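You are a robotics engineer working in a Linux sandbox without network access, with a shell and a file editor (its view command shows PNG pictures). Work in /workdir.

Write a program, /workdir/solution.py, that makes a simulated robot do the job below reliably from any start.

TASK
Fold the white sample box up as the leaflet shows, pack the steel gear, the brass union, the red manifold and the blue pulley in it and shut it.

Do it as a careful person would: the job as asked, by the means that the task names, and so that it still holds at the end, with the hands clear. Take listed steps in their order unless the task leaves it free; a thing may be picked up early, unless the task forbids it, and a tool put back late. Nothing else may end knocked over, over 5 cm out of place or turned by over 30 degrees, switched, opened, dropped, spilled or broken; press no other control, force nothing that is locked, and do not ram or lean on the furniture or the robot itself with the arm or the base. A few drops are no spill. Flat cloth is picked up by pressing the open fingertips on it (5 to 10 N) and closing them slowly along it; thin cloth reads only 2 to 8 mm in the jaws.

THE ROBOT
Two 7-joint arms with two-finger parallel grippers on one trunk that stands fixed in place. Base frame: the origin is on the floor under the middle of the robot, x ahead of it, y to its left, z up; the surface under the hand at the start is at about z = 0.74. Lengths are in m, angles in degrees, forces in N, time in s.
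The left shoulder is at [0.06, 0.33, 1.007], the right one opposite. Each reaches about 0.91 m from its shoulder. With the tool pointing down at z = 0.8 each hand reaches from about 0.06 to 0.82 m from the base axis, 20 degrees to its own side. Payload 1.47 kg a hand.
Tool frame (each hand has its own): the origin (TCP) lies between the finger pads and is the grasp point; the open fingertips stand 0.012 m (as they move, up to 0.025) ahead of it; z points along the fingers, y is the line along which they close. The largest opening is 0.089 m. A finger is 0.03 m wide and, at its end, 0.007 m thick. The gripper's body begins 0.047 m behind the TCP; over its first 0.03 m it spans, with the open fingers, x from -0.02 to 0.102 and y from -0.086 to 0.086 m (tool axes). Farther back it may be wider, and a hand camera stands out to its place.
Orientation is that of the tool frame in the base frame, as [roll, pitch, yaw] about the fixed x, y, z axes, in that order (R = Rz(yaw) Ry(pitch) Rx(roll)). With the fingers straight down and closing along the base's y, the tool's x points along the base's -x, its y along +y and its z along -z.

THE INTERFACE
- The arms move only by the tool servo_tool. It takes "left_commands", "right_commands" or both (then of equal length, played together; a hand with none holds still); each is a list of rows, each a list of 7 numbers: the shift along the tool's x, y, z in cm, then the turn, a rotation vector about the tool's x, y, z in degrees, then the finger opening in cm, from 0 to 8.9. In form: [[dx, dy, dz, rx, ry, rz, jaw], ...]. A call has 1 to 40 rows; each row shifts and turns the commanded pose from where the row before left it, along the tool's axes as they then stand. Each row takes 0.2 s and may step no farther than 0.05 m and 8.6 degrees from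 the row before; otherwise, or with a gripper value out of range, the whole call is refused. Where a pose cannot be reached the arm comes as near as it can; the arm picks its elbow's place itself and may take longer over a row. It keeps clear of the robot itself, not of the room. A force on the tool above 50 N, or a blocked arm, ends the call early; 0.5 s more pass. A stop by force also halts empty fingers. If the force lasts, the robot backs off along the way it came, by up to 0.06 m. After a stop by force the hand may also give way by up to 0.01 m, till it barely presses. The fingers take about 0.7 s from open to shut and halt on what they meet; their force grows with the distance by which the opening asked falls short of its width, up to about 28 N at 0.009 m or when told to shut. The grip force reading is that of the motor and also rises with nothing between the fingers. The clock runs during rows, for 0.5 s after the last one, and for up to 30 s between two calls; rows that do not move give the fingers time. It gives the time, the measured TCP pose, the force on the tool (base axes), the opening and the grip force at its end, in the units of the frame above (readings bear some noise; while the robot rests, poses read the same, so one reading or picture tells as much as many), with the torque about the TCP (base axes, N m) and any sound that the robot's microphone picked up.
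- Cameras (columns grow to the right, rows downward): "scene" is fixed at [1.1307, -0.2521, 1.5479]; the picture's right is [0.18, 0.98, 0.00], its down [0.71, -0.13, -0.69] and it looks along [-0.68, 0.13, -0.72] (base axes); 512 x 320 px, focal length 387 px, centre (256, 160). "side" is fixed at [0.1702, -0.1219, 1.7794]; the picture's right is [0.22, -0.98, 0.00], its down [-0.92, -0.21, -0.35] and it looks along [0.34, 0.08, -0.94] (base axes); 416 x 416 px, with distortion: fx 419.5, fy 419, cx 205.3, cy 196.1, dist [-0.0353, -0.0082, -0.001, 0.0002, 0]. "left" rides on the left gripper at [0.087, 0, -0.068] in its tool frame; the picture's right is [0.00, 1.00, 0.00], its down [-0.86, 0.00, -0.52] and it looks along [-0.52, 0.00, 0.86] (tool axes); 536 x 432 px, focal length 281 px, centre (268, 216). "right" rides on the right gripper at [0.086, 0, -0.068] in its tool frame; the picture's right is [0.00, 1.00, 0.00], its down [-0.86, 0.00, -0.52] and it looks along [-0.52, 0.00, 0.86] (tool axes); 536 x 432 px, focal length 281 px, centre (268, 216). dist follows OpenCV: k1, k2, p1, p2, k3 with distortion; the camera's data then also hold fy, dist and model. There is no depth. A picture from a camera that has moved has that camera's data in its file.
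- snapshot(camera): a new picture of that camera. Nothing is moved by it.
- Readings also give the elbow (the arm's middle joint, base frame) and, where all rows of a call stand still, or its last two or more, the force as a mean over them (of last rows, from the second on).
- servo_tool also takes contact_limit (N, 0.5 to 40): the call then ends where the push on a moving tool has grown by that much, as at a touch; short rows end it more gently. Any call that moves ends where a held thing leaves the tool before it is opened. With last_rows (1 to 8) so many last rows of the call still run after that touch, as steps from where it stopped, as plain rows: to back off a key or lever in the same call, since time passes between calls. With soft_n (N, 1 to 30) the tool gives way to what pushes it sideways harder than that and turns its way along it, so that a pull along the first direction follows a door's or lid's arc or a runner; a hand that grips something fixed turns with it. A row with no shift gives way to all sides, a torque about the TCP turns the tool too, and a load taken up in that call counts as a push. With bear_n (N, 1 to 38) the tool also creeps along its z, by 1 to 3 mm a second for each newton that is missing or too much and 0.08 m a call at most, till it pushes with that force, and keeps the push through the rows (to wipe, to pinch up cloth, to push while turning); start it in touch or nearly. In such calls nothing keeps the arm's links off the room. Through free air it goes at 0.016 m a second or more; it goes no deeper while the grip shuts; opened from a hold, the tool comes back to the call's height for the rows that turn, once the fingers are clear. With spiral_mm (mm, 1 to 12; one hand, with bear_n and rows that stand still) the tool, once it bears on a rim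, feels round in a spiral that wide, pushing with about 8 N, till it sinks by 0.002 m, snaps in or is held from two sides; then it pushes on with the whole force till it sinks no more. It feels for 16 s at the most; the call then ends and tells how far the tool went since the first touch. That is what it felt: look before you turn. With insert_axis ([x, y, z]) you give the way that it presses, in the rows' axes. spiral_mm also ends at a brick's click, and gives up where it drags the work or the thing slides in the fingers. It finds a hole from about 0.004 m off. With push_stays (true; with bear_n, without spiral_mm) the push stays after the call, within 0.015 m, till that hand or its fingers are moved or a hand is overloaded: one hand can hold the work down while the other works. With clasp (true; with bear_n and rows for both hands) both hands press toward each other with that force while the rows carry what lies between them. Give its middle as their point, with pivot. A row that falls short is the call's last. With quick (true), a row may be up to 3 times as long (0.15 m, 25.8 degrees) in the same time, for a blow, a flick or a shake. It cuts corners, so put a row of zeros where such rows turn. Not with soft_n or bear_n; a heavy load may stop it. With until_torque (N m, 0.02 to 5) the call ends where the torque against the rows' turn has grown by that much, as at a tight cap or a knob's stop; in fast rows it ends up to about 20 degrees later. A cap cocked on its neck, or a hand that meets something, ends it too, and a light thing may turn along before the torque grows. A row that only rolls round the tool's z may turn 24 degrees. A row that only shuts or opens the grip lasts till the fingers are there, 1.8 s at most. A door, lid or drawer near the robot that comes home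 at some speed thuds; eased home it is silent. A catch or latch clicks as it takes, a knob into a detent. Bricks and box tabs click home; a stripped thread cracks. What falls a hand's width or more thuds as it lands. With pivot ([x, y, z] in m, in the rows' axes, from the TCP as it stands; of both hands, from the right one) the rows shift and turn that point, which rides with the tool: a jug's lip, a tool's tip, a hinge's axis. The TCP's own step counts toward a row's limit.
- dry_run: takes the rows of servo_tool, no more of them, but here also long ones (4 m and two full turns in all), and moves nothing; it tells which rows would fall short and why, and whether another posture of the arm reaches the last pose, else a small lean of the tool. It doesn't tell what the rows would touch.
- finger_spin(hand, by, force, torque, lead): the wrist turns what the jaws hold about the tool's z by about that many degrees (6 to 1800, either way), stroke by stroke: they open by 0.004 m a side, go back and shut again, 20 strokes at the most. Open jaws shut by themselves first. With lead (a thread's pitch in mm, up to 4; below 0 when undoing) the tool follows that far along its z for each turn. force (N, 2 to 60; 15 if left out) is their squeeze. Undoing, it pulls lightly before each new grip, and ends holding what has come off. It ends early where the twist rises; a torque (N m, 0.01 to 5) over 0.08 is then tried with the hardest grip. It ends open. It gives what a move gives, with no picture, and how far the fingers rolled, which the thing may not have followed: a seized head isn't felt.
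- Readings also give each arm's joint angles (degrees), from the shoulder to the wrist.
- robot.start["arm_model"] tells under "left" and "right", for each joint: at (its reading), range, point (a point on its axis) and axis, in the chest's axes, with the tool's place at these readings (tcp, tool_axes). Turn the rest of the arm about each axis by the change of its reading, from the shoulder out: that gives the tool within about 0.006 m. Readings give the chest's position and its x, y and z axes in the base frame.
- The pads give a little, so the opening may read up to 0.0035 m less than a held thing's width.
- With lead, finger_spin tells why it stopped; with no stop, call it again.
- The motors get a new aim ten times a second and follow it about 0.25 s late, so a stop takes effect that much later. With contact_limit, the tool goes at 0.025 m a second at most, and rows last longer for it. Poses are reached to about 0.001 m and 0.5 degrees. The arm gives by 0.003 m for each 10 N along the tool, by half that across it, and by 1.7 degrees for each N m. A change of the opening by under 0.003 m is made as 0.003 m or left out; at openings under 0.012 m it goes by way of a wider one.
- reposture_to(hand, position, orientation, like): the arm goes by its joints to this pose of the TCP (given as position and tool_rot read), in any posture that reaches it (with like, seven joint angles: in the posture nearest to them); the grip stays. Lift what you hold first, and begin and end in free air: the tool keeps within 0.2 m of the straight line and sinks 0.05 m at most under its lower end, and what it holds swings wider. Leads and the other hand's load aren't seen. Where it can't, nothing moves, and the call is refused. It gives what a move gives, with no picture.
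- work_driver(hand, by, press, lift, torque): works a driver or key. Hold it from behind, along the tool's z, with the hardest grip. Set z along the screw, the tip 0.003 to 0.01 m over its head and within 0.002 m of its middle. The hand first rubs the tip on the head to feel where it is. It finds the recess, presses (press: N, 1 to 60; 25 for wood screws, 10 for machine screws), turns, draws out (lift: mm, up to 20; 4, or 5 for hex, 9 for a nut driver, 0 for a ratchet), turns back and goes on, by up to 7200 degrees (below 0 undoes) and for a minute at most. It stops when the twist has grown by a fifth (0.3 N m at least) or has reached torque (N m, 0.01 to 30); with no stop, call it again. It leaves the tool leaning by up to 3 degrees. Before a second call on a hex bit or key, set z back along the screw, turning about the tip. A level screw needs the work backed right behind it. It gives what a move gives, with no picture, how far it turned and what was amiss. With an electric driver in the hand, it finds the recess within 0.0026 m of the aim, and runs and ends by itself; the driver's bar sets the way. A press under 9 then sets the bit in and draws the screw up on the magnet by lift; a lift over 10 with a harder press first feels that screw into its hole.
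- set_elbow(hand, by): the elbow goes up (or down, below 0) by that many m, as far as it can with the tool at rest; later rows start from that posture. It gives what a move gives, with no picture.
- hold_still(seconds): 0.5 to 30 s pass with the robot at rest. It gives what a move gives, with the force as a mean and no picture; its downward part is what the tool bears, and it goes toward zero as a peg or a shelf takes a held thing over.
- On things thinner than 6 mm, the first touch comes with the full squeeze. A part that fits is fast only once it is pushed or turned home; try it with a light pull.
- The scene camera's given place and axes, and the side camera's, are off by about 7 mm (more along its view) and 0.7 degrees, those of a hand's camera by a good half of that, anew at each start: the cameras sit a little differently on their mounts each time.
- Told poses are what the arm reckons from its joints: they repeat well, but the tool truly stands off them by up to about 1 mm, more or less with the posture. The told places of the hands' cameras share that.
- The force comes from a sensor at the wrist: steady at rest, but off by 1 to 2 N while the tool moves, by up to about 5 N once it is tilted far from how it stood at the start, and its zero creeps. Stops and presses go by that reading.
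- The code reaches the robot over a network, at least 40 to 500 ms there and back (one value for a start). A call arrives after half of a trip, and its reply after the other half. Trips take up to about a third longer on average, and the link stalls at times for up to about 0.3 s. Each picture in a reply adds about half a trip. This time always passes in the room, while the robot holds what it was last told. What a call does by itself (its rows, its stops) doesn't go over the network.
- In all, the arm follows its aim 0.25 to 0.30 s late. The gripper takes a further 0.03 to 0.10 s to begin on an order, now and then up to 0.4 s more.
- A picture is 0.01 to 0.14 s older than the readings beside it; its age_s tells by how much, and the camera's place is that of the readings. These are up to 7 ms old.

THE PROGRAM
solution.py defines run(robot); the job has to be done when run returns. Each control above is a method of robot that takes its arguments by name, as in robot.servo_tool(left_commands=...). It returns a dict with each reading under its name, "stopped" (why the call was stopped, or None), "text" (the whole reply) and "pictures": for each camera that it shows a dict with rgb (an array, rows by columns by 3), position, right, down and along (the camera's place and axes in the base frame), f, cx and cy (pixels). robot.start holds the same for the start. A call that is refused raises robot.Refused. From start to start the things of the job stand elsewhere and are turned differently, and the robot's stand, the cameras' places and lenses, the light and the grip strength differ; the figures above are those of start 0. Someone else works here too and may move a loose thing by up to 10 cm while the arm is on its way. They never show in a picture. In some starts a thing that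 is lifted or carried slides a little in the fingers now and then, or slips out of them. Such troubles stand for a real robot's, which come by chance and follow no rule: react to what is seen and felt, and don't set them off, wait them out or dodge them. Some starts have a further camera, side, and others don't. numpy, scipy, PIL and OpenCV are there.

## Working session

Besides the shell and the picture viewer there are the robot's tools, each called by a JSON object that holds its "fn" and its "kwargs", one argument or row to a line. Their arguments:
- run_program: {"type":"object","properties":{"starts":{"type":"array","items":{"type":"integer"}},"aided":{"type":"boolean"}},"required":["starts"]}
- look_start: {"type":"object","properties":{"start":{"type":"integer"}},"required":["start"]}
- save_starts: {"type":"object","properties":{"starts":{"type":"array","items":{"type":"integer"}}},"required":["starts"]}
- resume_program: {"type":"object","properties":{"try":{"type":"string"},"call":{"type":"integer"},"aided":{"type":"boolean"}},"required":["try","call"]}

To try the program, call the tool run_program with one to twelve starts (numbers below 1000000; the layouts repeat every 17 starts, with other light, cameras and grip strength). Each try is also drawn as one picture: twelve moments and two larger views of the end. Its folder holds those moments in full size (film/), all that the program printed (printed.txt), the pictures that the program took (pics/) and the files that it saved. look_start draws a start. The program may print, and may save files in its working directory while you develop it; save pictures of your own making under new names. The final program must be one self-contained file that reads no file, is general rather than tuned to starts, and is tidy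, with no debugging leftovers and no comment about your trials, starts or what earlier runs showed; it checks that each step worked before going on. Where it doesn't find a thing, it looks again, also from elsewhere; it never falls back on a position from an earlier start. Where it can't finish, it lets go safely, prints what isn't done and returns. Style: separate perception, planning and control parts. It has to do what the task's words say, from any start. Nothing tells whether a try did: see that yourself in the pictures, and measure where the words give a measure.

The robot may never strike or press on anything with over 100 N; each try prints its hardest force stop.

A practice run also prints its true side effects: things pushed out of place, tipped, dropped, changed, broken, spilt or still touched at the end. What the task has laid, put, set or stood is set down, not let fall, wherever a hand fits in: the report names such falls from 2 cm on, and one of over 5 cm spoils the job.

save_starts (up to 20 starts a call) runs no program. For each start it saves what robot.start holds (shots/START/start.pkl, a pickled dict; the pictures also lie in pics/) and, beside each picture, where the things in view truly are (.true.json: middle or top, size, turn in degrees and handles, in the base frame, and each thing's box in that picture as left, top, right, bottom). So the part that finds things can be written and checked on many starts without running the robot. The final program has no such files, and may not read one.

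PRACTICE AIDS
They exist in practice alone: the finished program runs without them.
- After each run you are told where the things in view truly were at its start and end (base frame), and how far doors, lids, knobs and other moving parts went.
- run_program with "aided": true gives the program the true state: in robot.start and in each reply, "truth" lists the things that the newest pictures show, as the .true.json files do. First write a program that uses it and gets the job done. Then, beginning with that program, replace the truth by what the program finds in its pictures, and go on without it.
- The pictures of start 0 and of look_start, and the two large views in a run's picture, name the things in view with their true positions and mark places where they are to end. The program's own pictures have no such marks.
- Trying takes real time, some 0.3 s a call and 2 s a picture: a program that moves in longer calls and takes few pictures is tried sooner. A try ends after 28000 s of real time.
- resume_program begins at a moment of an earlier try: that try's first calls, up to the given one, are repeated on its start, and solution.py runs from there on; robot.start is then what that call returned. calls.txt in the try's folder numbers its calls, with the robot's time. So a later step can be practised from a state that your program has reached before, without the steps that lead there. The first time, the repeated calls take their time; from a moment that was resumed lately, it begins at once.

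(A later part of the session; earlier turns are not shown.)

```bash
cd /workdir && ls && cat tools/build.sh && cat dev_fault.py && ls runs | tail -5 && wc -l src/*
```

```text
dev.py
dev_fault.py
dev_resume.py
exp.py
lib0.py
lib1.py
old
pics
runs
shots
solution.py
src
start0
steps1.py
tmp
tools
#!/bin/bash
# build.sh [dev]: joins the parts into solution.py
cd /workdir; cat src/[0-9]_*.py > tmp/prog.py
if [ -n "$1" ]; then cat tmp/prog.py "$@" > solution.py; else cp tmp/prog.py solution.py; fi
python3 -m pyflakes solution.py 2>/dev/null; python3 -c "import ast;ast.parse(open('/workdir/solution.py').read())"; wc -l solution.py


def _dev(job):
    b=job.robot.seen.get('white sample box'); x,y=b['centre'][:2] if b else (0,0)
    at=lambda a,c:abs(x-a)+abs(y-c)<0.004
    arms=job.arms
    def drops(where):
        old_carry,old_set=Job.carry,Job.set_down; cur=[]
        def carry(self,name,to_box): cur[:]=[name,to_box]; return old_carry(self,name,to_box)
        def set_down(self,pose,back):
            if not cur[1] or cur[0] not in where or not self.eyes.box.holds(pose.p): return old_set(self,pose,back)
            yy=where.pop(cur[0]); print('INJECT',cur[0],yy)
            way=carry_way(arms.aim['right'],pose._replace(jaw=0.0),self.eyes.box); F=self.eyes.box.frame
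            way=way[:2]+[way[1]._replace(p=F.point((0,yy,F.local(way[1].p)[2])))]
            arms.travel({'right':[self.lane(arms.aim['right']),self.lane(way[0])]+way})
            arms.grip('right',arms.pose('right').jaw+0.01)
            raise Trouble('injected slip')
        Job.carry,Job.set_down=carry,set_down
    G,U,M,P=KINDS
    if at(.447,0): drops({G:-0.066,U:-0.075,M:-0.072,P:-0.066})
    if at(.628,-.023): drops({G:-0.078,U:-0.085,M:-0.083,P:-0.08})
    if at(.469,.109): drops({G:-0.1,U:-0.1,M:-0.1,P:-0.1})
    if at(.518,.129): drops({G:-0.092,U:-0.092,M:-0.092,P:-0.092})
    if at(.559,.054): drops({G:-0.115,U:-0.112,M:-0.115,P:-0.055})
    if at(.48,-.027): drops({G:-0.085,U:-0.06,M:-0.06,P:-0.088})
    job.run()
049_start45
049_start46
049_start47
049_start48
049_start49
  277 src/0_geometry.py
  376 src/1_perception.py
  345 src/2_planning.py
  598 src/3_control.py
  416 src/4_job.py
 2012 total
```

```bash
cd /workdir && tools/build.sh dev.py dev_fault.py && cat dev.py && cat src/0_geometry.py src/1_perception.py
```

```text
2121 solution.py


# ---------------- development harness (not part of the program) ----------------
import sys as _sys, pickle as _pickle, time as _time, traceback as _tb
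_AB={'right side':'far side','left side':'near side','right lid wing':'far wing','left lid wing':'near wing','lid flap':'flap',
     'right front ear':'far front ear','left front ear':'near front ear','right back ear':'far back ear','left back ear':'near back ear'}
_short=lambda n:''.join(w[0] for w in n.split()).upper().replace('F','f',1) if n.startswith('far') else ''.join(w[0] for w in n.split()).upper()
class _Spy:
    def __init__(s,robot):
        s.r=robot; s.Refused=robot.Refused; s.start=_prepare(robot) if '_prepare' in globals() else robot.start; s.seen={}; s.fresh=set(); s.f=open('log.txt','w'); s.job=None; s.t=0; s.n=0; s.looks=[]; s.q=[]; s.take(robot.start)
    def take(s,r):
        s.fresh=set()
        for t in r.get('truth') or []:
            n=t['name'].replace('white sample box ',''); n=_AB.get(n,n); o=s.seen.get(n)
            if o and 'centre' in t and 'now' not in t and np.linalg.norm(np.subtract(o['centre'],t['centre']))>0.02 and not (s.job and s.job.arms.carrying): s.log('   MOVED',n,o['centre'],t['centre'],o.get('yaw'),t.get('yaw'))
            s.seen[n]=t; s.fresh.add(n)
    def log(s,*a): print(*a,file=s.f); s.f.flush()
    def frame(s):
        b=s.seen.get('white sample box')
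        return Frame(*b['centre'][:2],b['yaw']) if b else None
    def angles(s): return ' '.join(f"{_short(n)}{'=' if n in s.fresh else '~'}{t['now']:.0f}" for n,t in s.seen.items() if abs(t.get('now',0))>0.5)
    def __getattr__(s,name):
        def call(**k):
            r=getattr(s.r,name)(**k); s.take(r); s.n+=1
            if name=='snapshot': s.log(s.n,'snap',k['camera']); return r
            if name=='dry_run': return r
            s.t=r['time']; F=s.frame() or Frame(0,0,0); fr=_sys._getframe(1); w=[]
            while fr and len(w)<2:
                if fr.f_code.co_name not in ('move','go','clear_rows','shift','<lambda>','act','wrapped','push_lid'): w.append(fr.f_code.co_name)
                fr=fr.f_back
            hs=[h for h in HANDS if h+'_commands' in k or k.get('hand')==h]; txt=''
            for h in hs:
                R=Rotation.from_euler('xyz',r[h+'_tool_rot'],degrees=True).as_matrix(); tip=np.array(r[h+'_position'])+R[:,2]*tip_depth(min(max(r[h+'_width'],0),.089)); q=np.array(r[h+'_joint angles']); c=s.job.arms.chains[h]
                txt+=' |%s %s F%s w%.0f o%.0f s%.0f'%(h[0],np.round(F.local(tip)*1000,1).tolist(),np.round(np.array(r[h+'_ft_force'])@F.R,1).tolist(),r[h+'_width']*1000,1000*(s.job.arms.bounds[h]-c.outermost(q)) if h=='right' else 0,c.slack(q))
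            for h in HANDS:
                if h not in hs and h in s.job.arms.pressing and w[0] in ('pry','tuck_front','lift_lid'): txt+=' H%s'%np.round(np.array(r[h+'_ft_force'])@F.R).astype(int).tolist()
            s.q.append((s.n,w[0],{h:(r[h+'_position'],r[h+'_tool_rot'],r[h+'_width'],r[h+'_joint angles']) for h in HANDS},k))
            ex=[l for l in r['text'].split('\n') if 'short' in l or 'heard' in l]
            s.log(s.n,'%.0f'%s.t,'<'.join(w),txt.replace(', ',' '),'|',*np.round(F.origin[:2]*1000).astype(int),F.yaw,s.angles(),'STOP '+r['stopped'][:90] if r['stopped'] else '',*ex)
            return r
        return call
def _wrap(cls,name,after):
    old=getattr(cls,name)
    def wrapped(self,*a,**k):
        try: return old(self,*a,**k)
        finally: after(self,*a,**k)
    setattr(cls,name,wrapped)
_views=[]
def run(robot):
    spy=_Spy(robot); job=spy.job=Job(spy); t0=_time.time(); views=[]
    _print=print
    def say(*a): spy.log('##',*a); _print(*a)
    globals()['print']=lambda *a,**k:_print(*a,**k) if k else say(*a)
    oldview=Eyes.view
    def view(self,hand):
        v=oldview(self,hand); views.append((spy.n,hand,self.arms.pose(hand).jaw)); return v
    Eyes.view=view
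    def looked(e,*a,**k):
        if not e.box: return
        b=e.box; F=spy.frame(); d=(b.frame.origin-F.origin)[:2]*1000 if F else np.zeros(2)
        spy.log('## look %.0f %.0f %.1f err %.1f %.1f %.1f'%(*b.frame.origin[:2]*1000,b.frame.yaw,*d,b.frame.yaw-(F.yaw if F else 0)),' '.join('%s %.0f/%s%.0f'%(_short(n),v,'' if n in spy.fresh else '~',spy.seen.get(n,{}).get('now',np.nan)) for n,v in b.angles.items() if v))
        spy.looks.append(dict(n=spy.n,views=list(views),args=a,frame=(*b.frame.origin[:2],b.frame.yaw),angles=b.angles,truth=dict(spy.seen),lens={h:(l.mount,l.table_colour) for h,l in e.lenses.items()})); views.clear()
    _wrap(Eyes,'look_at_box',looked); _wrap(Eyes,'survey',looked)
    def parts(e,*a):
        spy.log('## parts',*['%s %s %.0f fit %.2f;'%(n.split()[1],np.round((p.frame.origin-spy.seen[n]['centre'])[:2]*1000,1).tolist() if n in spy.seen else p.frame.origin.round(3),0 if KINDS[n].is_round or n not in spy.seen else (p.frame.yaw-spy.seen[n]['yaw']+90)%180-90,p.fit) for n,p in e.parts.items()])
    _wrap(Eyes,'note_parts',parts)
    oldag=agreement
    def ag(v,b):
        a=oldag(v,b); spy.log('   agreement %.2f'%a); return a
    globals()['agreement']=ag
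    oldbs=still_shows
    def bs(v,p,b):
        m=part_silhouette(v,p.name,p.frame)>0; spy.log('   bare %.2f coloured %.2f'%(v.table[m].mean(),coloured_like(v,p.name,b)[m].mean()),p.name); return oldbs(v,p,b)
    globals()['still_shows']=bs
    oldspot=choose_spot
    def spot(t,*a):
        f=oldspot(t,*a); spy.log('## spot',f.origin.round(3),f.yaw,'edge %.3f'%t.outline[:,0].min(),t.ends); return f
    globals()['choose_spot']=spot
    import os; spy.log('## cwd',os.getcwd())
    try: _dev(job) if '_dev' in globals() else job.run()
    except Exception: say(_tb.format_exc()[-900:])
    say('t %.0f calls %d real %.0f'%(spy.t,spy.n,_time.time()-t0),spy.angles())
    _pickle.dump(dict(looks=spy.looks,q=spy.q),open('dev.pkl','wb'))
"""Folds the sample box as its leaflet shows, packs the four parts and shuts it.

The file has five parts: geometry (frames, the hand and the box's cutting
pattern), perception, planning, control, and the job that ties them together.
Lengths are in metres, angles in degrees and forces in newtons.
"""
import re
from collections import namedtuple
from contextlib import suppress
from itertools import product

import cv2
import numpy as np
from scipy.spatial.transform import Rotation


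class Trouble(Exception):
    """A step did not go as planned."""


# =============================================================================
# Geometry
# =============================================================================

X, Y, Z = np.eye(3)
HANDS = ('left', 'right')
OWN_SIDE = {'left': 1, 'right': -1}
TABLE_HEIGHT = 0.74
WIDEST = 0.089
CAMERA_ON_TOOL = np.array([0.087, 0.0, -0.068])

Pose = namedtuple('Pose', 'p R jaw')
# How a hand is held: its orientation, its opening and the point that does the
# work, given in tool axes from the middle of the fingertips.
Stance = namedtuple('Stance', 'R jaw at', defaults=(0.0, (0.0, 0.0, 0.0)))


def vec(*values):
    return np.array(values, float)


def sin(angle):
    return np.sin(np.radians(angle))


def cos(angle):
    return np.cos(np.radians(angle))


def bearing(v):
    return np.degrees(np.arctan2(v[1], v[0]))


def limited(v, most):
    """The vector, shortened to that length if it is longer."""
    return v * min(1, most / (np.linalg.norm(v) + 1e-12))


def level(angle):
    """The level unit vector with that bearing."""
    return vec(cos(angle), sin(angle), 0)


def turn(axis, angle):
    """The rotation about a unit axis."""
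    return cv2.Rodrigues(np.asarray(axis, float) * np.radians(angle))[0]


def turn_between(R0, R1):
    """The rotation vector from R0 to R1, in R0's axes and in degrees."""
    return Rotation.from_matrix(R0.T @ R1).as_rotvec(degrees=True)


def tool(heading, toward=0.0, tilt=0.0):
    """Fingers down, the camera on the side `heading`, the wrist leaning `toward` by `tilt`."""
    return turn(level(toward + 90), tilt) @ turn(Z, heading) @ turn(X, 180)


def heading_and_lean(R):
    """Undoes `tool`: the heading, and the lean as a level vector toward the wrist, in degrees."""
    toward = bearing(-R[:, 2])
    tilt = np.degrees(np.arccos(np.clip(-R[2, 2], -1, 1)))
    return bearing(turn(level(toward + 90), -tilt) @ R[:, 0]), tilt * level(toward)


def nearest(angle, to):
    """The same direction as `angle`, within half a turn of `to`."""
    return to + (angle - to + 180) % 360 - 180


def pad(heading, outward, tilt, jaw):
    """The stance in which the outer finger's pad works on a panel, leaning outward."""
    R = tool(heading, bearing(outward), tilt)
    return Stance(R, jaw, (0.0, np.sign(R[:, 1] @ outward) * jaw / 2, 0.0))


def raised(pose, height):
    return pose._replace(p=pose.p + Z * height)


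def tip_depth(jaw):
    """How far the fingertips stand ahead of the TCP at that opening."""
    return np.sqrt(0.055 ** 2 - (jaw / 2 - 0.009) ** 2) - 0.0299


def finger_blocks(jaw):
    """Blocks (lowest corner, highest corner) round both fingers, in tool axes."""
    tip, half = tip_depth(jaw), jaw / 2
    blocks = []
    for inner, outer, ahead, behind in ((0, 0.009, 0, 0.02), (0, 0.013, 0.02, 0.04),
                                        (0, 0.028, 0.04, 0.05), (-half, 0.041, 0.05, 0.075)):
        for side in (1, -1):
            low, high = sorted((side * (half + inner), side * (half + outer)))
            blocks.append((vec(-0.016, low, tip - behind), vec(0.016, high, tip - ahead)))
    return blocks


def hand_blocks(jaw):
    """The fingers, what they close on, the gripper's body, its motor, the camera and the wrist."""
    return finger_blocks(jaw) + [
        (vec(-0.016, -jaw / 2, -0.045), vec(0.016, jaw / 2, tip_depth(jaw))),
        (vec(-0.022, -0.052, -0.150), vec(0.038, 0.052, -0.045)),
        (vec(-0.056, -0.025, -0.125), vec(-0.022, 0.025, -0.080)),
        (vec(0.038, -0.022, -0.100), vec(0.102, 0.022, -0.060)),
        (vec(-0.050, -0.050, -0.300), vec(0.050, 0.050, -0.150))]


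def corners(low, high):
    return np.array([(x, y, z) for x in (low[0], high[0]) for y in (low[1], high[1])
                     for z in (low[2], high[2])])


class Frame:
    """A level frame on the table top."""

    def __init__(self, x, y, yaw, z=TABLE_HEIGHT):
        self.origin, self.yaw, self.R = vec(x, y, z), yaw, turn(Z, yaw)

    def moved(self, dx=0.0, dy=0.0, dyaw=0.0):
        x, y, z = self.origin
        return Frame(x + dx, y + dy, self.yaw + dyaw, z)

    def is_near(self, other, distance, angle):
        return np.linalg.norm(self.origin - other.origin) < distance and abs(self.yaw - other.yaw) < angle

    def point(self, local):
        return self.origin + np.asarray(local, float) @ self.R.T

    def local(self, point):
        return (np.asarray(point, float) - self.origin) @ self.R

    def pose(self, local, stance):
        """The TCP pose that puts the stance's working point on a point of this frame."""
        R = self.R @ stance.R
        return Pose(self.point(local) - R @ (stance.at + Z * tip_depth(stance.jaw)), R, stance.jaw)


# The cutting pattern lies in the box's frame: the origin is under the middle of
# the bottom, y runs toward the lid and x toward the side far from the robot.
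CARD = 0.003
Panel = namedtuple('Panel', 'parent hinge outward length outline')
SIDES = {1: 'far', -1: 'near'}
ENDS = {1: 'back', -1: 'front'}


def cutting_pattern():
    """Every panel by name, parents first. A panel folds up about its hinge."""
    panels = {}

    def add(name, parent, outward, hinge_at, length, outline):
        hinge = outward * hinge_at + Z * CARD / 2
        panels[name] = Panel(parent, hinge, outward, length, np.array(outline, float))

    def both_ways(*half):
        return list(half) + [(-x, y) for x, y in reversed(half)]

    add('bottom', None, Y, 0.0, 0.0, both_ways((0.0915, -0.0965), (0.0915, 0.0967)))
    add('front wall', 'bottom', -Y, 0.0965, 0.0511, both_ways((0.0925, -0.0965), (0.0925, -0.1476)))
    add('wall top', 'front wall', -Y, 0.1476, 0.0067, both_ways((0.0885, -0.1476), (0.0885, -0.1543)))
    add('inner wall', 'wall top', -Y, 0.1543, 0.0487, both_ways(
        (0.0888, -0.1543), (0.086, -0.2028), (0.067, -0.2028), (0.067, -0.2058), (0.034, -0.2058),
        (0.034, -0.2028)))
    add('back wall', 'bottom', Y, 0.0967, 0.0507, both_ways((0.091, 0.0967), (0.091, 0.1474)))
    add('lid', 'back wall', Y, 0.1474, 0.183, both_ways((0.0875, 0.1474), (0.0875, 0.3304)))
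    add('flap', 'lid', Y, 0.3304, 0.044, both_ways((0.0825, 0.3304), (0.0705, 0.3743)))
    side = vec((0.0915, -0.0932), (0.1425, -0.0932), (0.1425, 0.0932), (0.0915, 0.0932))
    ear = vec((0.0945, 0.0932), (0.1405, 0.0932), (0.1405, 0.133), (0.1305, 0.1525), (0.0945, 0.1525))
    wing = vec((0.0875, 0.1545), (0.097, 0.157), (0.1128, 0.171), (0.1215, 0.185), (0.13, 0.202),
               (0.13, 0.308), (0.0875, 0.3248))
    for sx, which in SIDES.items():
        add(f'{which} side', 'bottom', sx * X, 0.0915, 0.051, side * (sx, 1))
        add(f'{which} wing', 'lid', sx * X, 0.087, 0.043, wing * (sx, 1))
        for sy, end in ENDS.items():
            add(f'{which} {end} ear', f'{which} side', sy * Y, 0.0932, 0.059, ear * (sx, sy))
    return panels


PANELS = cutting_pattern()


def along_outline(outline, spacing):
    """Points along a closed outline, and the outward normal at each, in space."""
    following = np.roll(outline, -1, axis=0)
    sense = np.sign(np.sum(outline[:, 0] * following[:, 1] - outline[:, 1] * following[:, 0]))
    points, normals = [], []
    for a, b in zip(outline, following):
        length = np.linalg.norm(b - a)
        count = int(round(length / spacing))
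        for k in range(count):
            points.append((*(a + (b - a) * (k + 0.5) / count), 0.0))
            normals.append(sense * vec(b[1] - a[1], a[0] - b[0], 0) / length)
    return np.array(points), np.array(normals)


RIMS = {name: along_outline(panel.outline, 0.006) for name, panel in PANELS.items()}


# Once its tabs are home, the front wall holds all of these panels square.
LOCKED = dict.fromkeys(('front wall', 'wall top', 'inner wall', 'far side', 'near side', 'far front ear',
                        'near front ear'), 90.0)


class Box:
    """Where the box lies and how far each panel is folded."""

    def __init__(self, frame, angles=None):
        self.frame = frame
        self.angles = dict(dict.fromkeys(PANELS, 0.0), **(angles or {}))

    def placed(self, frame):
        return Box(frame, self.angles)

    def folded(self, angles):
        return Box(self.frame, dict(self.angles, **angles))

    def is_locked(self):
        return LOCKED.items() <= self.angles.items()

    def holds(self, point):
        """Whether the point lies over the box's bottom."""
        return np.abs(self.frame.local(point)[:2]).max() < 0.09

    def placements(self):
        """For each panel the rotation and shift from the cutting pattern to the base frame."""
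        found = {None: (self.frame.R, self.frame.origin)}
< truncated lines 330-435 >
....857))
        seen = [(corners(*block) - CAMERA_ON_TOOL) @ axes.T for block in finger_blocks(jaw)]
        zone = fill(self.shape, [hull(c[:, :2] / c[:, 2:] * self.focal + self.centre) for c in seen])
        hidden = cv2.morphologyEx(cv2.dilate(zone, disc(25)) & dark, cv2.MORPH_OPEN, disc(3))
        return cv2.dilate(cv2.morphologyEx(hidden, cv2.MORPH_CLOSE, disc(6)), disc(4)) == 0

    def pixels_on_level(self, z):
        return self.on_level(np.stack(np.indices(self.shape)[::-1], axis=-1), z)

    def discount_beyond(self, table):
        """White beyond the table may well be the robot, and a thin white line along its edge is the table's own."""
        inside = table.inside(self.pixels_on_level(TABLE_HEIGHT))
        self.card[(self.card > 0) & (inside < 0)] = 0.25
        self.whiteness = np.where(abs(inside) < 0.012, cv2.morphologyEx(self.whiteness, cv2.MORPH_OPEN, disc(2)),
                                  self.whiteness)

    def camera(self):
        """The camera's position and axes, corrected for its mount."""
        mount = self.lens.mount
        return (self.told_position + mount[:3] @ self.told_axes,
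                cv2.Rodrigues(np.radians(mount[3:]))[0] @ self.told_axes)

    def project(self, points):
        position, axes = self.camera()
        seen = (points - position) @ axes.T
        return seen[..., :2] / np.maximum(seen[..., 2:], 0.01) * self.focal + self.centre

    def on_level(self, pixels, z):
        """The points at height z that these pixels show."""
        position, axes = self.camera()
        rays = (pixels - self.centre) / self.focal @ axes[:2] + axes[2]
        return position + rays * (z - position[2]) / rays[..., 2:]


# ----- The box ----------------------------------------------------------------

# Points on the box's outline in one view: the panel of each, its place and
# outward normal in the cutting pattern, and that normal in the picture.
Edge = namedtuple('Edge', 'panel flat outward across')


def faces(view, box):
    """For each panel its placement, and the height in the pattern of the face that the view sees."""
    position = view.camera()[0]
    for name, (R, shift) in box.placements().items():
        yield name, R, shift, CARD * ((position - shift) @ R[:, 2] > CARD / 2)


def silhouette(view, box):
    return fill(view.shape, [view.project(PANELS[name].outline @ R[:, :2].T + face * R[:, 2] + shift)
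                             for name, R, shift, face in faces(view, box)])


def outline_in(view, box):
    """The points of the box's edges that stand out against the background."""
    covered, found = silhouette(view, box), []
    for index, (name, R, shift, face) in enumerate(faces(view, box)):
        flat, outward = RIMS[name][0] + Z * face, RIMS[name][1]
        at, ahead, beyond = (view.project((flat + 0.001 * way) @ R.T + shift)
                             for way in (0, np.cross(Z, outward), outward))
        across = (ahead - at)[:, ::-1] * (1, -1)
        across /= np.linalg.norm(across, axis=1, keepdims=True) + 1e-9
        across *= np.sign(np.sum(across * (beyond - at), axis=1, keepdims=True))
        keep = pick(covered, at - 3 * across) > 0
        for distance in (2, 5):
            keep &= (pick(covered, at + distance * across) == 0) & pick(view.clear, at + distance * across)
        found.append((np.full(keep.sum(), index), flat[keep], outward[keep], across[keep]))
    return Edge(*(np.concatenate(column) for column in zip(*found)))


def in_space(box, edge, flat=None):
    R, shift = (np.array(column)[edge.panel] for column in zip(*box.placements().values()))
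    return np.einsum('nij,nj->ni', R, edge.flat if flat is None else flat) + shift


def edge_offsets(view, pixels, across, span):
    """How far outward the card's edge is seen from each pixel; nan where there is none."""
    if not len(pixels):
        return np.zeros(0)
    steps = np.arange(-span - 1.5, span + 1.6, 0.5)
    grid = (pixels[:, None] + steps[:, None] * across[:, None]).astype(np.float32)
    profile = cv2.remap(view.whiteness, grid, None, cv2.INTER_LINEAR, borderMode=cv2.BORDER_REPLICATE)
    drop = profile[:, :-4] - profile[:, 4:]
    drop *= profile[:, 4:] < 0.7 * profile[:, :-4]
    best = np.argmax(drop[:, 1:-1], axis=1) + 1
    before, peak, after = (drop[np.arange(len(best)), best + k] for k in (-1, 0, 1))
    offsets = steps[best + 2] + 0.25 * (after - before) / np.maximum(2 * peak - before - after, 1e-6)
    return np.where((peak > 0.12) & (peak >= np.maximum(before, after)), offsets, np.nan)


def agreement(views, box):
    """The share of the box's outline that the views show where it is expected."""
    offsets = []
    for view in views:
        edge = outline_in(view, box)
        offsets.extend(edge_offsets(view, view.project(in_space(box, edge)), edge.across, 4))
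    return np.mean(np.abs(offsets) < 2.5) if offsets else 0.0


def search_box(views, box, distance, swing, step):
    """The place near this one, on a grid, at which the box's outline fits the views best."""
    shifts = np.arange(-distance, distance + 1e-6, step)
    shifts = np.array([(x, y, 0) for x in shifts for y in shifts])
    probes = []
    for view in views:
        edge = outline_in(view, box)
        for inward in (1, -1):
            points = in_space(box, edge, edge.flat - inward * 0.7 * step * edge.outward)
            probes.append((view, inward, box.frame.local(points)[::3]))
    best = (-np.inf, box)
    for dyaw in np.arange(-swing, swing + 1e-6, 300 * step):
        frame = box.frame.moved(dyaw=dyaw)
        score = sum(inward * pick(view.card, view.project(frame.point(local) + shifts[:, None])).sum(axis=1)
                    for view, inward, local in probes)
        if score.max() > best[0]:
            best = (score.max(), box.placed(frame.moved(*shifts[score.argmax(), :2])))
    return best[1]


def best_folds(views, box, choices):
    """The box with the choice of angles that fits the views best; ties go to the expected ones."""
    def score(angles):
        trial = box.folded(angles)
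        fit = sum((silhouette(view, trial) * view.card).sum() for view in views)
        return fit - 1.5 * sum(abs(angle - box.angles[name]) for name, angle in angles.items())
    return box.folded(max(choices, key=score))


def fit_box(views, box, doubts, lenses=()):
    """Fits the box's place, its folds and the given cameras' mounts to the edges in the views.

    `doubts` tells for each fold to be fitted by how much it may differ from the given angle.
    """
    spread = np.concatenate([(0.05, 0.05, 20.0), list(doubts.values())]
                            + [(0.005,) * 3 + (0.6,) * 3] * len(lenses))

    def apply(values):
        values = values * spread
        for k, lens in enumerate(lenses):
            lens.mount = values[3 + len(doubts) + 6 * k:][:6]
        angles = {name: box.angles[name] + change for name, change in zip(doubts, values[3:])}
        return box.placed(box.frame.moved(*values[:3])).folded(angles)

    def positions(values, edges):
        trial = apply(values)
        return np.concatenate([np.sum(view.project(in_space(trial, edge)) * edge.across, axis=1)
                               for view, edge in edges])

    values = np.zeros(len(spread))
    for span in (12, 9, 6, 4, 3, 2, 2):
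        trial = apply(values)
        edges = [(view, outline_in(view, trial)) for view in views]
        offsets = np.concatenate([edge_offsets(view, view.project(in_space(trial, edge)), edge.across, span)
                                  for view, edge in edges])
        weights = np.nan_to_num(1 / (1 + (offsets / (0.35 * span)) ** 2))
        now = positions(values, edges)
        slopes = np.array([(positions(values + 0.001 * unit, edges) - now) / 0.001
                           for unit in np.eye(len(values))])
        values = values + np.linalg.solve(slopes * weights @ slopes.T + np.eye(len(values)),
                                          slopes @ (weights * np.nan_to_num(offsets)) - values)
    return apply(values)


def track_box(views, box, unsure):
    """The box as the views show it, given where it is expected, or None.

    `unsure` holds a list of possible angles for each fold, or group of folds, just worked on.
    """
    doubts = {name: 3.0 for name, angle in box.angles.items() if angle}
    doubts.update({name: 8.0 for choices in unsure for name in choices[0]})
    best, best_share = None, 0.66
    for moved in (False, True):
        found = search_box(views, box, 0.14, 40, 0.01) if moved else box
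        found = fit_box(views, found, {})
        for choices in unsure:
            found = best_folds(views, found, choices)
        found = fit_box(views, found, {name: doubt for name, doubt in doubts.items()
                                       if not (name in LOCKED and found.is_locked())})
        share = agreement(views, found)
        if share > best_share:
            best, best_share = found, share
        if best_share > 0.85:
            break
    return best


# ----- The table and the parts ------------------------------------------------

class Table:
    """The outline of the table top, and the ground that tall things such as the leaflet take up."""

    CELL = 0.004
    CORNER = vec(0.1, -0.8)

    def __init__(self, views, box):
        cells = np.stack(np.meshgrid(np.arange(230), np.arange(400)), axis=-1)
        ground = box.frame.origin[2]
        points = self.in_base(cells, ground)
        bare = np.any([pick(view.table, view.project(points)) for view in views], axis=0)
        white = np.any([pick(view.card, view.project(points)) > 0 for view in views], axis=0)
        bare = cv2.morphologyEx(bare.astype(np.uint8), cv2.MORPH_OPEN, disc(2))
        _, labels, stats, _ = cv2.connectedComponentsWithStats(bare)
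        bare &= (stats[:, cv2.CC_STAT_AREA] * self.CELL ** 2 > 0.004)[labels]
        if not bare.any():
            raise Trouble('the table is not to be seen')
        outline = hull(cells[bare > 0])
        top = fill(bare.shape, [outline])
        blank = fill(bare.shape, [self.in_cells(PANELS[name].outline @ R[:, :2].T + shift)
                                  for name, (R, shift) in box.placements().items()])
        taken = top & cv2.dilate(white.astype(np.uint8), disc(3)) & ~bare & ~cv2.dilate(blank, disc(1))
        taken &= cv2.dilate(cv2.morphologyEx(taken, cv2.MORPH_OPEN, disc(10)), disc(5))
        self.outline = self.in_base(outline, 0)[:, :2].astype(np.float32)
        self.ends = {'right': self.outline[:, 1].min(), 'left': self.outline[:, 1].max()}
        self.edge_distances, self.room_distances = self.signed_distances(top), self.signed_distances(1 - taken)
        self.tall_points = np.vstack([self.in_base(cells[self.cut_at(taken, height)][::2], ground + height)
                                      for height in np.arange(0, 0.3, 0.03)])

    def in_base(self, cells, z):
        return np.concatenate([cells * self.CELL + self.CORNER, np.full((*cells.shape[:-1], 1), z)], axis=-1)

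    def in_cells(self, points):
        return (points[..., :2] - self.CORNER) / self.CELL

    def cut_at(self, taken, height):
        """The rim of the tall things at that height; the leaflet leans away from the robot."""
        cut = taken & np.roll(taken, int(0.35 * height / self.CELL), axis=1)
        return cut > cv2.erode(cut, disc(1))

    def signed_distances(self, mask):
        inside, outside = (cv2.distanceTransform(m, cv2.DIST_L2, 5) for m in (mask, 1 - mask))
        return np.clip((inside - outside + 0.5 - mask) * self.CELL, -1, 1)

    def inside(self, points):
        """How far the points lie inside the table's edge."""
        return pick(self.edge_distances + 1, self.in_cells(points)) - 1

    def room(self, points):
        """How far the points lie from anything tall."""
        return pick(self.room_distances, self.in_cells(points))


Part = namedtuple('Part', 'name frame fit')


def steel_coloured(view, box):
    """Steel is much bluer than the table and a little bluer than the card, and has no thin lines."""
    green, blue = view.greenish, view.bluish
    on_box = cv2.dilate(silhouette(view, box), disc(3)) > 0
    card = blue[on_box & (view.card > 0)]
    least = np.where(on_box, np.median(card) + 0.06 if len(card) else 0.5, 0.25)
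    mask = (blue > least) & (green > 0.1) & (green < 0.45) & (view.brightness > 0.5)
    mask &= cv2.dilate((blue > 0.85).astype(np.uint8), disc(2)) == 0
    mask = cv2.morphologyEx(mask.astype(np.uint8), cv2.MORPH_CLOSE, disc(1))
    return cv2.morphologyEx(mask, cv2.MORPH_OPEN, disc(3)) > 0


def coloured_like(view, name, box):
    """The pixels that have the part's colour."""
    green, blue = view.greenish, view.bluish
    if name == 'red manifold':
        mask = green < -0.3
    elif name == 'blue pulley':
        mask = blue > 0.95
    elif name == 'brass union':
        mask = (blue - 2 * green < -0.25) & (green > -0.2)
    else:
        mask = steel_coloured(view, box)
    return (mask & view.clear).astype(np.uint8)


def part_silhouette(view, name, frame):
    return fill(view.shape, [hull(view.project(frame.point(piece))) for piece in KINDS[name].pieces])


def still_shows(view, part, box):
    """Whether the place where the part is expected has its colour rather than the table's."""
    place = part_silhouette(view, part.name, part.frame)
    return np.count_nonzero(place & coloured_like(view, part.name, box)) >= np.count_nonzero(place & view.table)


def find_part(view, name, box, table):
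    """The part where this view shows it whole, with how well it fits (0 to 1), or None."""
    kind, ground = KINDS[name], box.frame.origin[2]
    points = view.pixels_on_level(ground + kind.pieces[0][:, 2].mean())
    mask = coloured_like(view, name, box) & (table.inside(points) > 0) & (table.room(points) > 0)
    mask = cv2.morphologyEx(cv2.morphologyEx(mask, cv2.MORPH_CLOSE, disc(2)), cv2.MORPH_OPEN, disc(1))
    whole = cv2.erode(view.clear.astype(np.uint8), disc(2), borderValue=0)
    support = view.table | (silhouette(view, box) > 0)
    yaws = np.arange(0, 180, 180 if kind.is_round else 5)
    best = None
    for contour in cv2.findContours(mask, cv2.RETR_EXTERNAL, cv2.CHAIN_APPROX_NONE)[0]:
        if cv2.contourArea(contour) < 60 or not pick(whole, contour[:, 0]).all():
            continue
        blob = fill(view.shape, [contour[:, 0]])
        if support[cv2.dilate(blob, disc(12)) > cv2.dilate(blob, disc(6))].mean() < 0.4:
            continue
        x, y, _ = points[blob > 0].mean(axis=0)
        shapes = (part_silhouette(view, name, Frame(x, y, yaw, ground)) for yaw in yaws)
        fits = np.array([np.count_nonzero(shape & blob) / np.count_nonzero(shape | blob) for shape in shapes])
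        if fits.max() > (best.fit if best else kind.least_fit):
            yaw = bearing(np.exp(30 * fits) @ [level(2 * yaw) for yaw in yaws]) / 2
            best = Part(name, Frame(x, y, yaw, ground + CARD * box.holds((x, y, ground))), fits.max())
    return best
```

```bash
cd /workdir && cat src/2_planning.py
```

```text
# =============================================================================
# Planning
# =============================================================================

class Chain:
    """One arm's joints, to foresee what it can reach and where its elbow will go."""

    def __init__(self, hand, model, chest):
        self.side = OWN_SIDE[hand]
        self.start, self.limits = np.array(model['at']), np.array(model['range'])
        self.points, self.tcp = model['point'] + chest, model['tcp'] + chest
        self.axes = model['axis'] / np.linalg.norm(model['axis'], axis=1, keepdims=True)
        self.R = Rotation.from_matrix(np.transpose(model['tool_axes'])).as_matrix()
        self.shoulder = self.points[0]

    def forward(self, joints):
        """Each joint's point and axis, and the TCP's position and orientation."""
        R, shift, points, axes = np.eye(3), np.zeros(3), [], []
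        for point, axis, change in zip(self.points, self.axes, joints - self.start):
            points.append(R @ point + shift)
            axes.append(R @ axis)
            R = R @ turn(axis, change)
            shift = points[-1] - R @ point
        return np.array(points), np.array(axes), R @ self.tcp + shift, R @ self.R

    def jacobian(self, joints):
        points, axes, p, R = self.forward(joints)
        return np.vstack([np.cross(axes, p - points).T, axes.T]), p, R

    def step(self, joints, pose):
        """The least joint motion toward a pose, which is what the servo makes."""
        jacobian, p, R = self.jacobian(joints)
        error = np.concatenate([pose.p - p, cv2.Rodrigues(pose.R @ R.T)[0][:, 0]])
        return joints + np.degrees(jacobian.T @ np.linalg.solve(jacobian @ jacobian.T + 1e-4 * np.eye(6), error))

    def swivels(self, joints):
        """The ways to swing the elbow round with the tool at rest, each a list of postures in steps."""
        pose = Pose(*self.forward(joints)[2:], 0.0)
        idle = np.linalg.svd(self.jacobian(joints)[0])[2][-1]
        found = [[]]
        for way in (idle, -idle):
            posture, trail = joints, []
            for count in range(1, 81):
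                onward = np.linalg.svd(self.jacobian(posture)[0])[2][-1]
                way = onward * np.sign(onward @ way)
                posture = self.step(posture + 4 * way, pose)
                if (np.linalg.norm(self.elbow(posture) - self.elbow(joints)) > 0.25
                        or self.slack(posture) < min(3, self.slack(joints))):
                    break
                if count % 4 == 0:
                    trail = trail + [posture]
                    found.append(trail)
        return found

    def elbow(self, joints):
        return self.forward(joints)[0][3]

    def outermost(self, joints):
        """How far the elbow and the bulge of the forearm stand out to the arm's own side."""
        points, axes, _, _ = self.forward(joints)
        elbow, wrist = self.side * points[[3, 4], 1]
        return max(elbow, (elbow + wrist) / 2) + 0.09 * abs(axes[3, 1]) + 0.05

    def at_worst(self, joints):
        """How far out the arm may get: an upper arm that is upright and twisted square can swing out at once."""
        steadiness = np.hypot(cos(joints[2]), sin(joints[1]) * sin(joints[2]))
        return self.outermost(joints) + 0.3 * max(0.48 - steadiness, 0)

    def follow(self, joints, poses):
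        """The postures that the servo goes through along these poses."""
        postures, last = [], Pose(*self.forward(joints)[2:], 0.0)
        for pose in poses:
            half_way = Pose((last.p + pose.p) / 2, last.R @ turn(turn_between(last.R, pose.R), 0.5), 0.0)
            joints, last = self.step(self.step(joints, half_way), pose), pose
            postures.append(joints)
        return postures

    def slack(self, joints):
        """Degrees left to the nearest joint limit."""
        return min(np.min(joints - self.limits[:, 0]), np.min(self.limits[:, 1] - joints))

    def span(self, pose):
        """How far the wrist is from the shoulder."""
        return np.linalg.norm(pose.p - 0.247 * pose.R[:, 2] - self.shoulder)

    def stretch(self, pose):
        """How much farther the wrist would have to go than it comfortably does."""
        return self.span(pose) - 0.705

    def crowding(self, pose):
        """How much nearer the wrist would have to come than it comfortably does."""
        return 0.275 - self.span(pose)

    def within_reach(self, pose):
        """The pose, drawn back toward the shoulder as far as need be."""
        back = level(bearing(self.shoulder - pose.p))
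        poses = (pose._replace(p=pose.p + back * distance) for distance in np.arange(0, 0.5, 0.01))
        return next((nearer for nearer in poses if self.stretch(nearer) < 0), pose)

    def give(self, joints):
        """The matrix that turns a force on the hand into how far the hand gives way."""
        levers = self.jacobian(joints)[0][:3]
        return 0.00108 * levers @ levers.T + 0.00023 * np.eye(3)

    def swivel_for(self, joints, poses, bound):
        """The postures to go through before these poses, if any.

        They keep the elbow high and within `bound` sideways, and the joints off their limits. With the
        shoulder turned little, the upper arm leans forward and back as the hand moves, rather than outward.
        """
        def cost(trail):
            start = trail[-1] if trail else joints
            postures = np.array([start] + self.follow(start, poses))
            reach = [(self.outermost(posture), self.at_worst(posture)) for posture in postures]
            excess = np.maximum(np.add(reach, 0.012 - bound), 0) ** 2 @ (4, 1)
            cramped = max(15 - min(self.slack(posture) for posture in postures), 0)
            turned = max(abs(postures[-1, 0]) - 45, 0)
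            return (50 * excess.max() + 25 * excess[-1] + 0.01 * cramped + 0.001 * turned
                    - self.elbow(postures[-1])[2] + 0.015 * bool(trail) + 0.001 * len(trail))
        return min(self.swivels(joints), key=cost)[::-2][::-1]

    def poses_within(self, joints, poses, bound):
        """How many of the poses the servo gets through before it takes the elbow beyond the bound."""
        bound = max(bound, self.outermost(joints) + 0.001)
        postures = self.follow(joints, poses)
        return next((k for k, posture in enumerate(postures) if self.at_worst(posture) > bound), len(poses))

    def route(self, start, heading, goals):
        """Poses from `start` through the goals, turning the way round that the wrist can."""
        poses = []
        for goal in goals:
            lean = heading_and_lean(start.R)[1]
            goal_heading, goal_lean = heading_and_lean(goal.R)
            goal_heading = nearest(goal_heading, bearing(goal.p - self.shoulder))
            angle = abs(goal_heading - heading) + np.linalg.norm(goal_lean - lean)
            count = int(max(np.linalg.norm(goal.p - start.p) / 0.035, angle / 7.5)) + 1
            for t in np.arange(1, count + 1) / count:
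                leaning = lean + t * (goal_lean - lean)
                R = tool(heading + t * (goal_heading - heading), bearing(leaning), np.linalg.norm(leaning))
                poses.append(Pose(start.p + t * (goal.p - start.p), R, goal.jaw))
            start, heading = goal, goal_heading
        return poses

    def heading(self, joints):
        """The tool's heading, counted as far round as the wrist is wound."""
        _, _, p, R = self.forward(joints)
        return nearest(heading_and_lean(R)[0], bearing(p - self.shoulder) + self.side * joints[6])


# ----- Where to fold ----------------------------------------------------------

# How a panel is creased: which hand folds it with what heading, where along the
# hinge it pries and pushes, and where and how the other hand holds the box down.
Crease = namedtuple('Crease', 'folder heading pry_at push_at holder hold_at hold_stance')
CREASES = {
    'flap': Crease('left', 0, 0 * X, 0 * X, 'right', vec(0, 0.215, 0), Stance(tool(0, -90, 25))),
    'inner wall': Crease('right', 0, 0 * X, 0 * X, 'left', vec(0, 0.05, 0), Stance(tool(90, 90, 22))),
    'far side': Crease('right', -90, 0.02 * Y, -0.03 * Y, 'left', vec(-0.03, 0.03, 0), Stance(tool(90, 110, 25))),
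    'near side': Crease('right', -90, 0.02 * Y, -0.03 * Y, 'left', vec(0.03, 0.03, 0), Stance(tool(90, 70, 25))),
    'far wing': Crease('left', 90, 0.25 * Y, 0.28 * Y, 'right', vec(-0.03, 0.215, 0), Stance(tool(180, -110, 25))),
    'near wing': Crease('left', 90, 0.25 * Y, 0.28 * Y, 'right', vec(0.03, 0.215, 0), Stance(tool(0, -70, 25)))}


def rectangle(half_width, front, back):
    outline = vec((half_width, front), (half_width, back), (-half_width, back), (-half_width, front))
    return along_outline(outline, 0.01)[0]


def in_the_way(part, frame):
    """Whether the part lies where the blank or a fingertip goes when the box is folded there."""
    x, y, _ = frame.local(part.frame.origin)
    zones = ((0.175, -0.18), (0.1, -0.215), (0.03, -0.245))
    distance = min(np.hypot(max(abs(x) - half_width, 0), max(front - y, y - 0.42, 0)) for half_width, front in zones)
    return distance < np.linalg.norm(KINDS[part.name].size[:2]) / 2


def choose_spot(table, parts, chains, ground):
    """Where to fold: the bottom on the table, room before the leaflet, everything within reach.

    The near side had better not end flush with the table's edge, which would catch the prying finger.
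    """
    room, support = rectangle(0.19, -0.19, 0.39), rectangle(0.085, -0.2, 0.37)
    reaches = []
    for name, crease in CREASES.items():
        panel = PANELS[name]
        edge = panel.hinge + panel.outward * (panel.length + 0.01)
        reaches += [(crease.holder, crease.hold_at, crease.hold_stance),
                    (crease.folder, edge + crease.pry_at, pad(crease.heading, panel.outward, 8, 0.05))]

    def cost(frame):
        faults = (max(0.005 - table.room(frame.point(room)).min(), 0)
                  + max(0.012 - table.inside(frame.point(support)).min(), 0)
                  + max(max(chains[hand].stretch(frame.pose(*where)) for hand, *where in reaches), 0))
        x, y, _ = frame.origin
        is_flush = -0.012 < table.inside(frame.point((-0.1425, 0.02, 0))) < 0.026
        return (100 * faults + 0.03 * is_flush + 0.02 * sum(in_the_way(part, frame) for part in parts)
                + 2 * abs(x - 0.47) + 0.5 * abs(y - 0.03) + 0.003 * abs(frame.yaw))
    return min((Frame(x, y, yaw, ground) for x in np.arange(0.37, 0.56, 0.005)
                for y in np.arange(-0.02, 0.09, 0.02) for yaw in range(-15, 16, 5)), key=cost)


def slide_path(start, goal, count):
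    """Frames from one to the other, turning about the middle of the blank."""
    middle = vec(0, 0.085, 0)
    frames = []
    for t in np.arange(count + 1) / count:
        yaw = start.yaw + t * (goal.yaw - start.yaw)
        x, y, z = start.point(middle) + t * (goal.point(middle) - start.point(middle)) - turn(Z, yaw) @ middle
        frames.append(Frame(x, y, yaw, z))
    return frames


def beyond(start, goal):
    """Where to drag to so as to reach the goal, since the blank lags behind the fingers."""
    lag = np.clip(0.25 * (goal.origin - start.origin), -0.008, 0.008)
    return goal.moved(*lag[:2], np.clip(0.4 * (goal.yaw - start.yaw), -3, 3))


def swept(part, box, spot):
    """Whether the blank would push the part on its way to the spot."""
    gaps = [np.linalg.norm(box.placed(frame).rim()[:, :2] - part.frame.origin[:2], axis=1).min()
            for frame in slide_path(box.frame, spot, 12)]
    return min(gaps) < min(KINDS[part.name].size[0] / 2 + 0.008, gaps[0] - 0.004)


# ----- Grasps -----------------------------------------------------------------

# A grasp in the base frame, with the opening to come down with and the room that the hand then has.
# A plain one can go straight into the box.
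Grasp = namedtuple('Grasp', 'pose opening room is_plain')
TIP_HEIGHT = 0.004
HAND_HEIGHT = 0.085
GATE = -0.155  # how far before the box's middle a carried part has to be over its walls


def footprint(part):
    (length, width, _), is_round = KINDS[part.name][:2]
    return part.frame.point(upright(width / 2, 0) if is_round else rectangle(length / 2, -width / 2, width / 2))


def is_clear_of_walls(part, box):
    """Whether the flap and the wings can come down beside a part that lies in the box."""
    x, y, _ = box.frame.local(footprint(part)).T
    return abs(x).max() < 0.076 and y.min() > -0.079


def obstacles(table, box, parts):
    """Points on everything that the hand must not touch, and under the box's edges, as it comes straight down."""
    rim = box.frame.local(box.rim())
    rim = rim[rim[:, 2] > 0.006]
    return np.vstack([table.tall_points] + [box.frame.point(rim * (1, 1, share)) for share in (0.25, 0.5, 0.75, 1)]
                     + [footprint(part) + Z * (KINDS[part.name].size[2] - 0.005) for part in parts])


def clearance(pose, points, table):
    """How far the right hand stays from the points, and from a wall just beyond the table's end."""
    local = (points - pose.p) @ pose.R
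    blocks = hand_blocks(pose.jaw)
    gaps = np.array([np.maximum(low - local, local - high) for low, high in blocks])
    to_points = (np.linalg.norm(np.maximum(gaps, 0), axis=2) + np.minimum(gaps.max(axis=2), 0)).min(initial=1)
    to_wall = min((corners(*block) @ pose.R[1]).min() for block in blocks) + pose.p[1] - table.ends['right'] + 0.01
    return min(to_points, to_wall)


def grip_at(place, R, jaw):
    """The pose in which the fingers hold a part that stands on the place. They may lean along their width."""
    lean = R[2, 0]
    tip = place + Z * (TIP_HEIGHT + 0.015 * abs(lean)) + level(bearing(R[:, 0])) * 0.02 * lean
    return Pose(tip - R[:, 2] * tip_depth(jaw), R, jaw)


def moved_with(grasp, part, place, angle=0.0):
    """The pose in which the hand stands the grasped part on the place, turned by the angle."""
    swing = turn(Z, angle)
    return Pose(place + swing @ (grasp.pose.p - part.frame.origin), swing @ grasp.pose.R, grasp.pose.jaw)


def choose_grasp(part, points, table, chain, blocked):
    """The best way for the right hand to take the part, unlike the poses at which it has been `blocked`."""
    length, width, _ = KINDS[part.name].size
    if KINDS[part.name].is_round:
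        ways = [(heading, width) for heading in range(-165, 181, 15)]
    else:
        ways = [(part.frame.yaw + angle, length if angle % 180 else width) for angle in (0, 90, 180, 270)]
    outward = bearing(part.frame.origin - chain.shoulder)
    points = points[np.linalg.norm((points - part.frame.origin)[:, :2], axis=1) < 0.25]

    def rate(heading, jaw, tilt, aside, margin):
        pose = grip_at(part.frame.origin + aside * level(heading), tool(heading, heading + 180, tilt), jaw)
        over, opening = raised(pose, HAND_HEIGHT), min(jaw + margin, WIDEST)
        room = min(clearance(pose._replace(jaw=opening), points, table), 0.008)
        is_plain = jaw == width and abs(tilt) < 20
        out_of_reach = max(chain.stretch(over), chain.crowding(over), 0)
        wound = abs(nearest(heading, outward) - outward)
        failures = sum(np.linalg.norm(pose.p - other.p) < 0.006 and np.linalg.norm(turn_between(pose.R, other.R)) < 20
                       for other in blocked)
        cost = (400 * (0.008 - room) + 200 * out_of_reach + 0.1 * max(wound - 140, 0) + 0.002 * wound + 2 * failures
                + 0.03 * abs(tilt) + 100 * abs(aside) + 30 * (0.026 - margin) + 0.8 * (not is_plain))
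        return cost, Grasp(pose, opening, room, is_plain)

    rated = (rate(*way, *style) for way in ways
             for style in product((0, 15, -15, 30), (0, 0.007, -0.007), (0.026, 0.014)))
    return min(rated, key=lambda item: item[0])[1]


def choose_parking(part, grasp, others, points, table, chain, spot):
    """A free place within easy reach and out of the way of the folding, and the pose that stands the part there."""
    def cost(frame):
        parked, place = part._replace(frame=frame), frame.origin
        pose = moved_with(grasp, part, place)._replace(jaw=grasp.opening)
        apart = min((np.linalg.norm(other.frame.origin - place) for other in others), default=1)
        reach = np.linalg.norm(place[:2] - chain.shoulder[:2])
        return (100 * max(0.01 - clearance(pose, points, table), 0) + 100 * max(chain.stretch(pose), 0)
                + 20 * max(0.1 - apart, 0) + 10 * max(0.07 - table.inside(place), 0)
                + 10 * max(0.12 - table.room(place), 0) + 10 * max(0.34 - reach, reach - 0.62, 0)
                + 10 * max(table.ends['right'] + 0.1 - place[1], 0)
                + 10 * in_the_way(parked, spot.moved(dy=-0.025)) + np.linalg.norm(place - part.frame.origin))
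    frames = [Frame(x, y, part.frame.yaw) for x in np.arange(0.3, 0.75, 0.025) for y in np.arange(-0.55, -0.15, 0.025)]
    best = min((frame for frame in frames if table.inside(frame.origin) > 0.04), key=cost)
    return best, moved_with(grasp, part, best.origin)


def carry_height(pose, box):
    """How high a part is carried at that place: just over the other parts, or over the box's walls."""
    return 0.068 if box.is_locked() and box.frame.local(pose.p)[1] > GATE else 0.033


def carry_way(lifted, goal, box):
    """From a lifted part to above its goal: low till just before the box, then over the middle of its front wall."""
    over = raised(goal, carry_height(goal, box))
    if over.p[2] < lifted.p[2] + 0.02:
        return [raised(over, max(lifted.p[2] - over.p[2], 0))]
    gate, inside = (over._replace(p=box.frame.point((0, y, box.frame.local(over.p)[2]))) for y in (GATE, -0.055))
    return [raised(gate, lifted.p[2] - gate.p[2]), gate, inside, over]


def choose_packing(part, grasp, others, frame):
    """The part's own place in the box, or the freest if that is taken, and the pose that stands it there."""
    def room(place):
        return min([0.06] + [np.linalg.norm(other.frame.origin - place) for other in others])
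    place = max((frame.point((*KINDS[whose].place, CARD)) for whose in (part.name, *KINDS)), key=room)
    angle = frame.yaw - heading_and_lean(grasp.pose.R)[0]
    return Frame(*place[:2], frame.yaw, place[2]), moved_with(grasp, part, place, angle)
```

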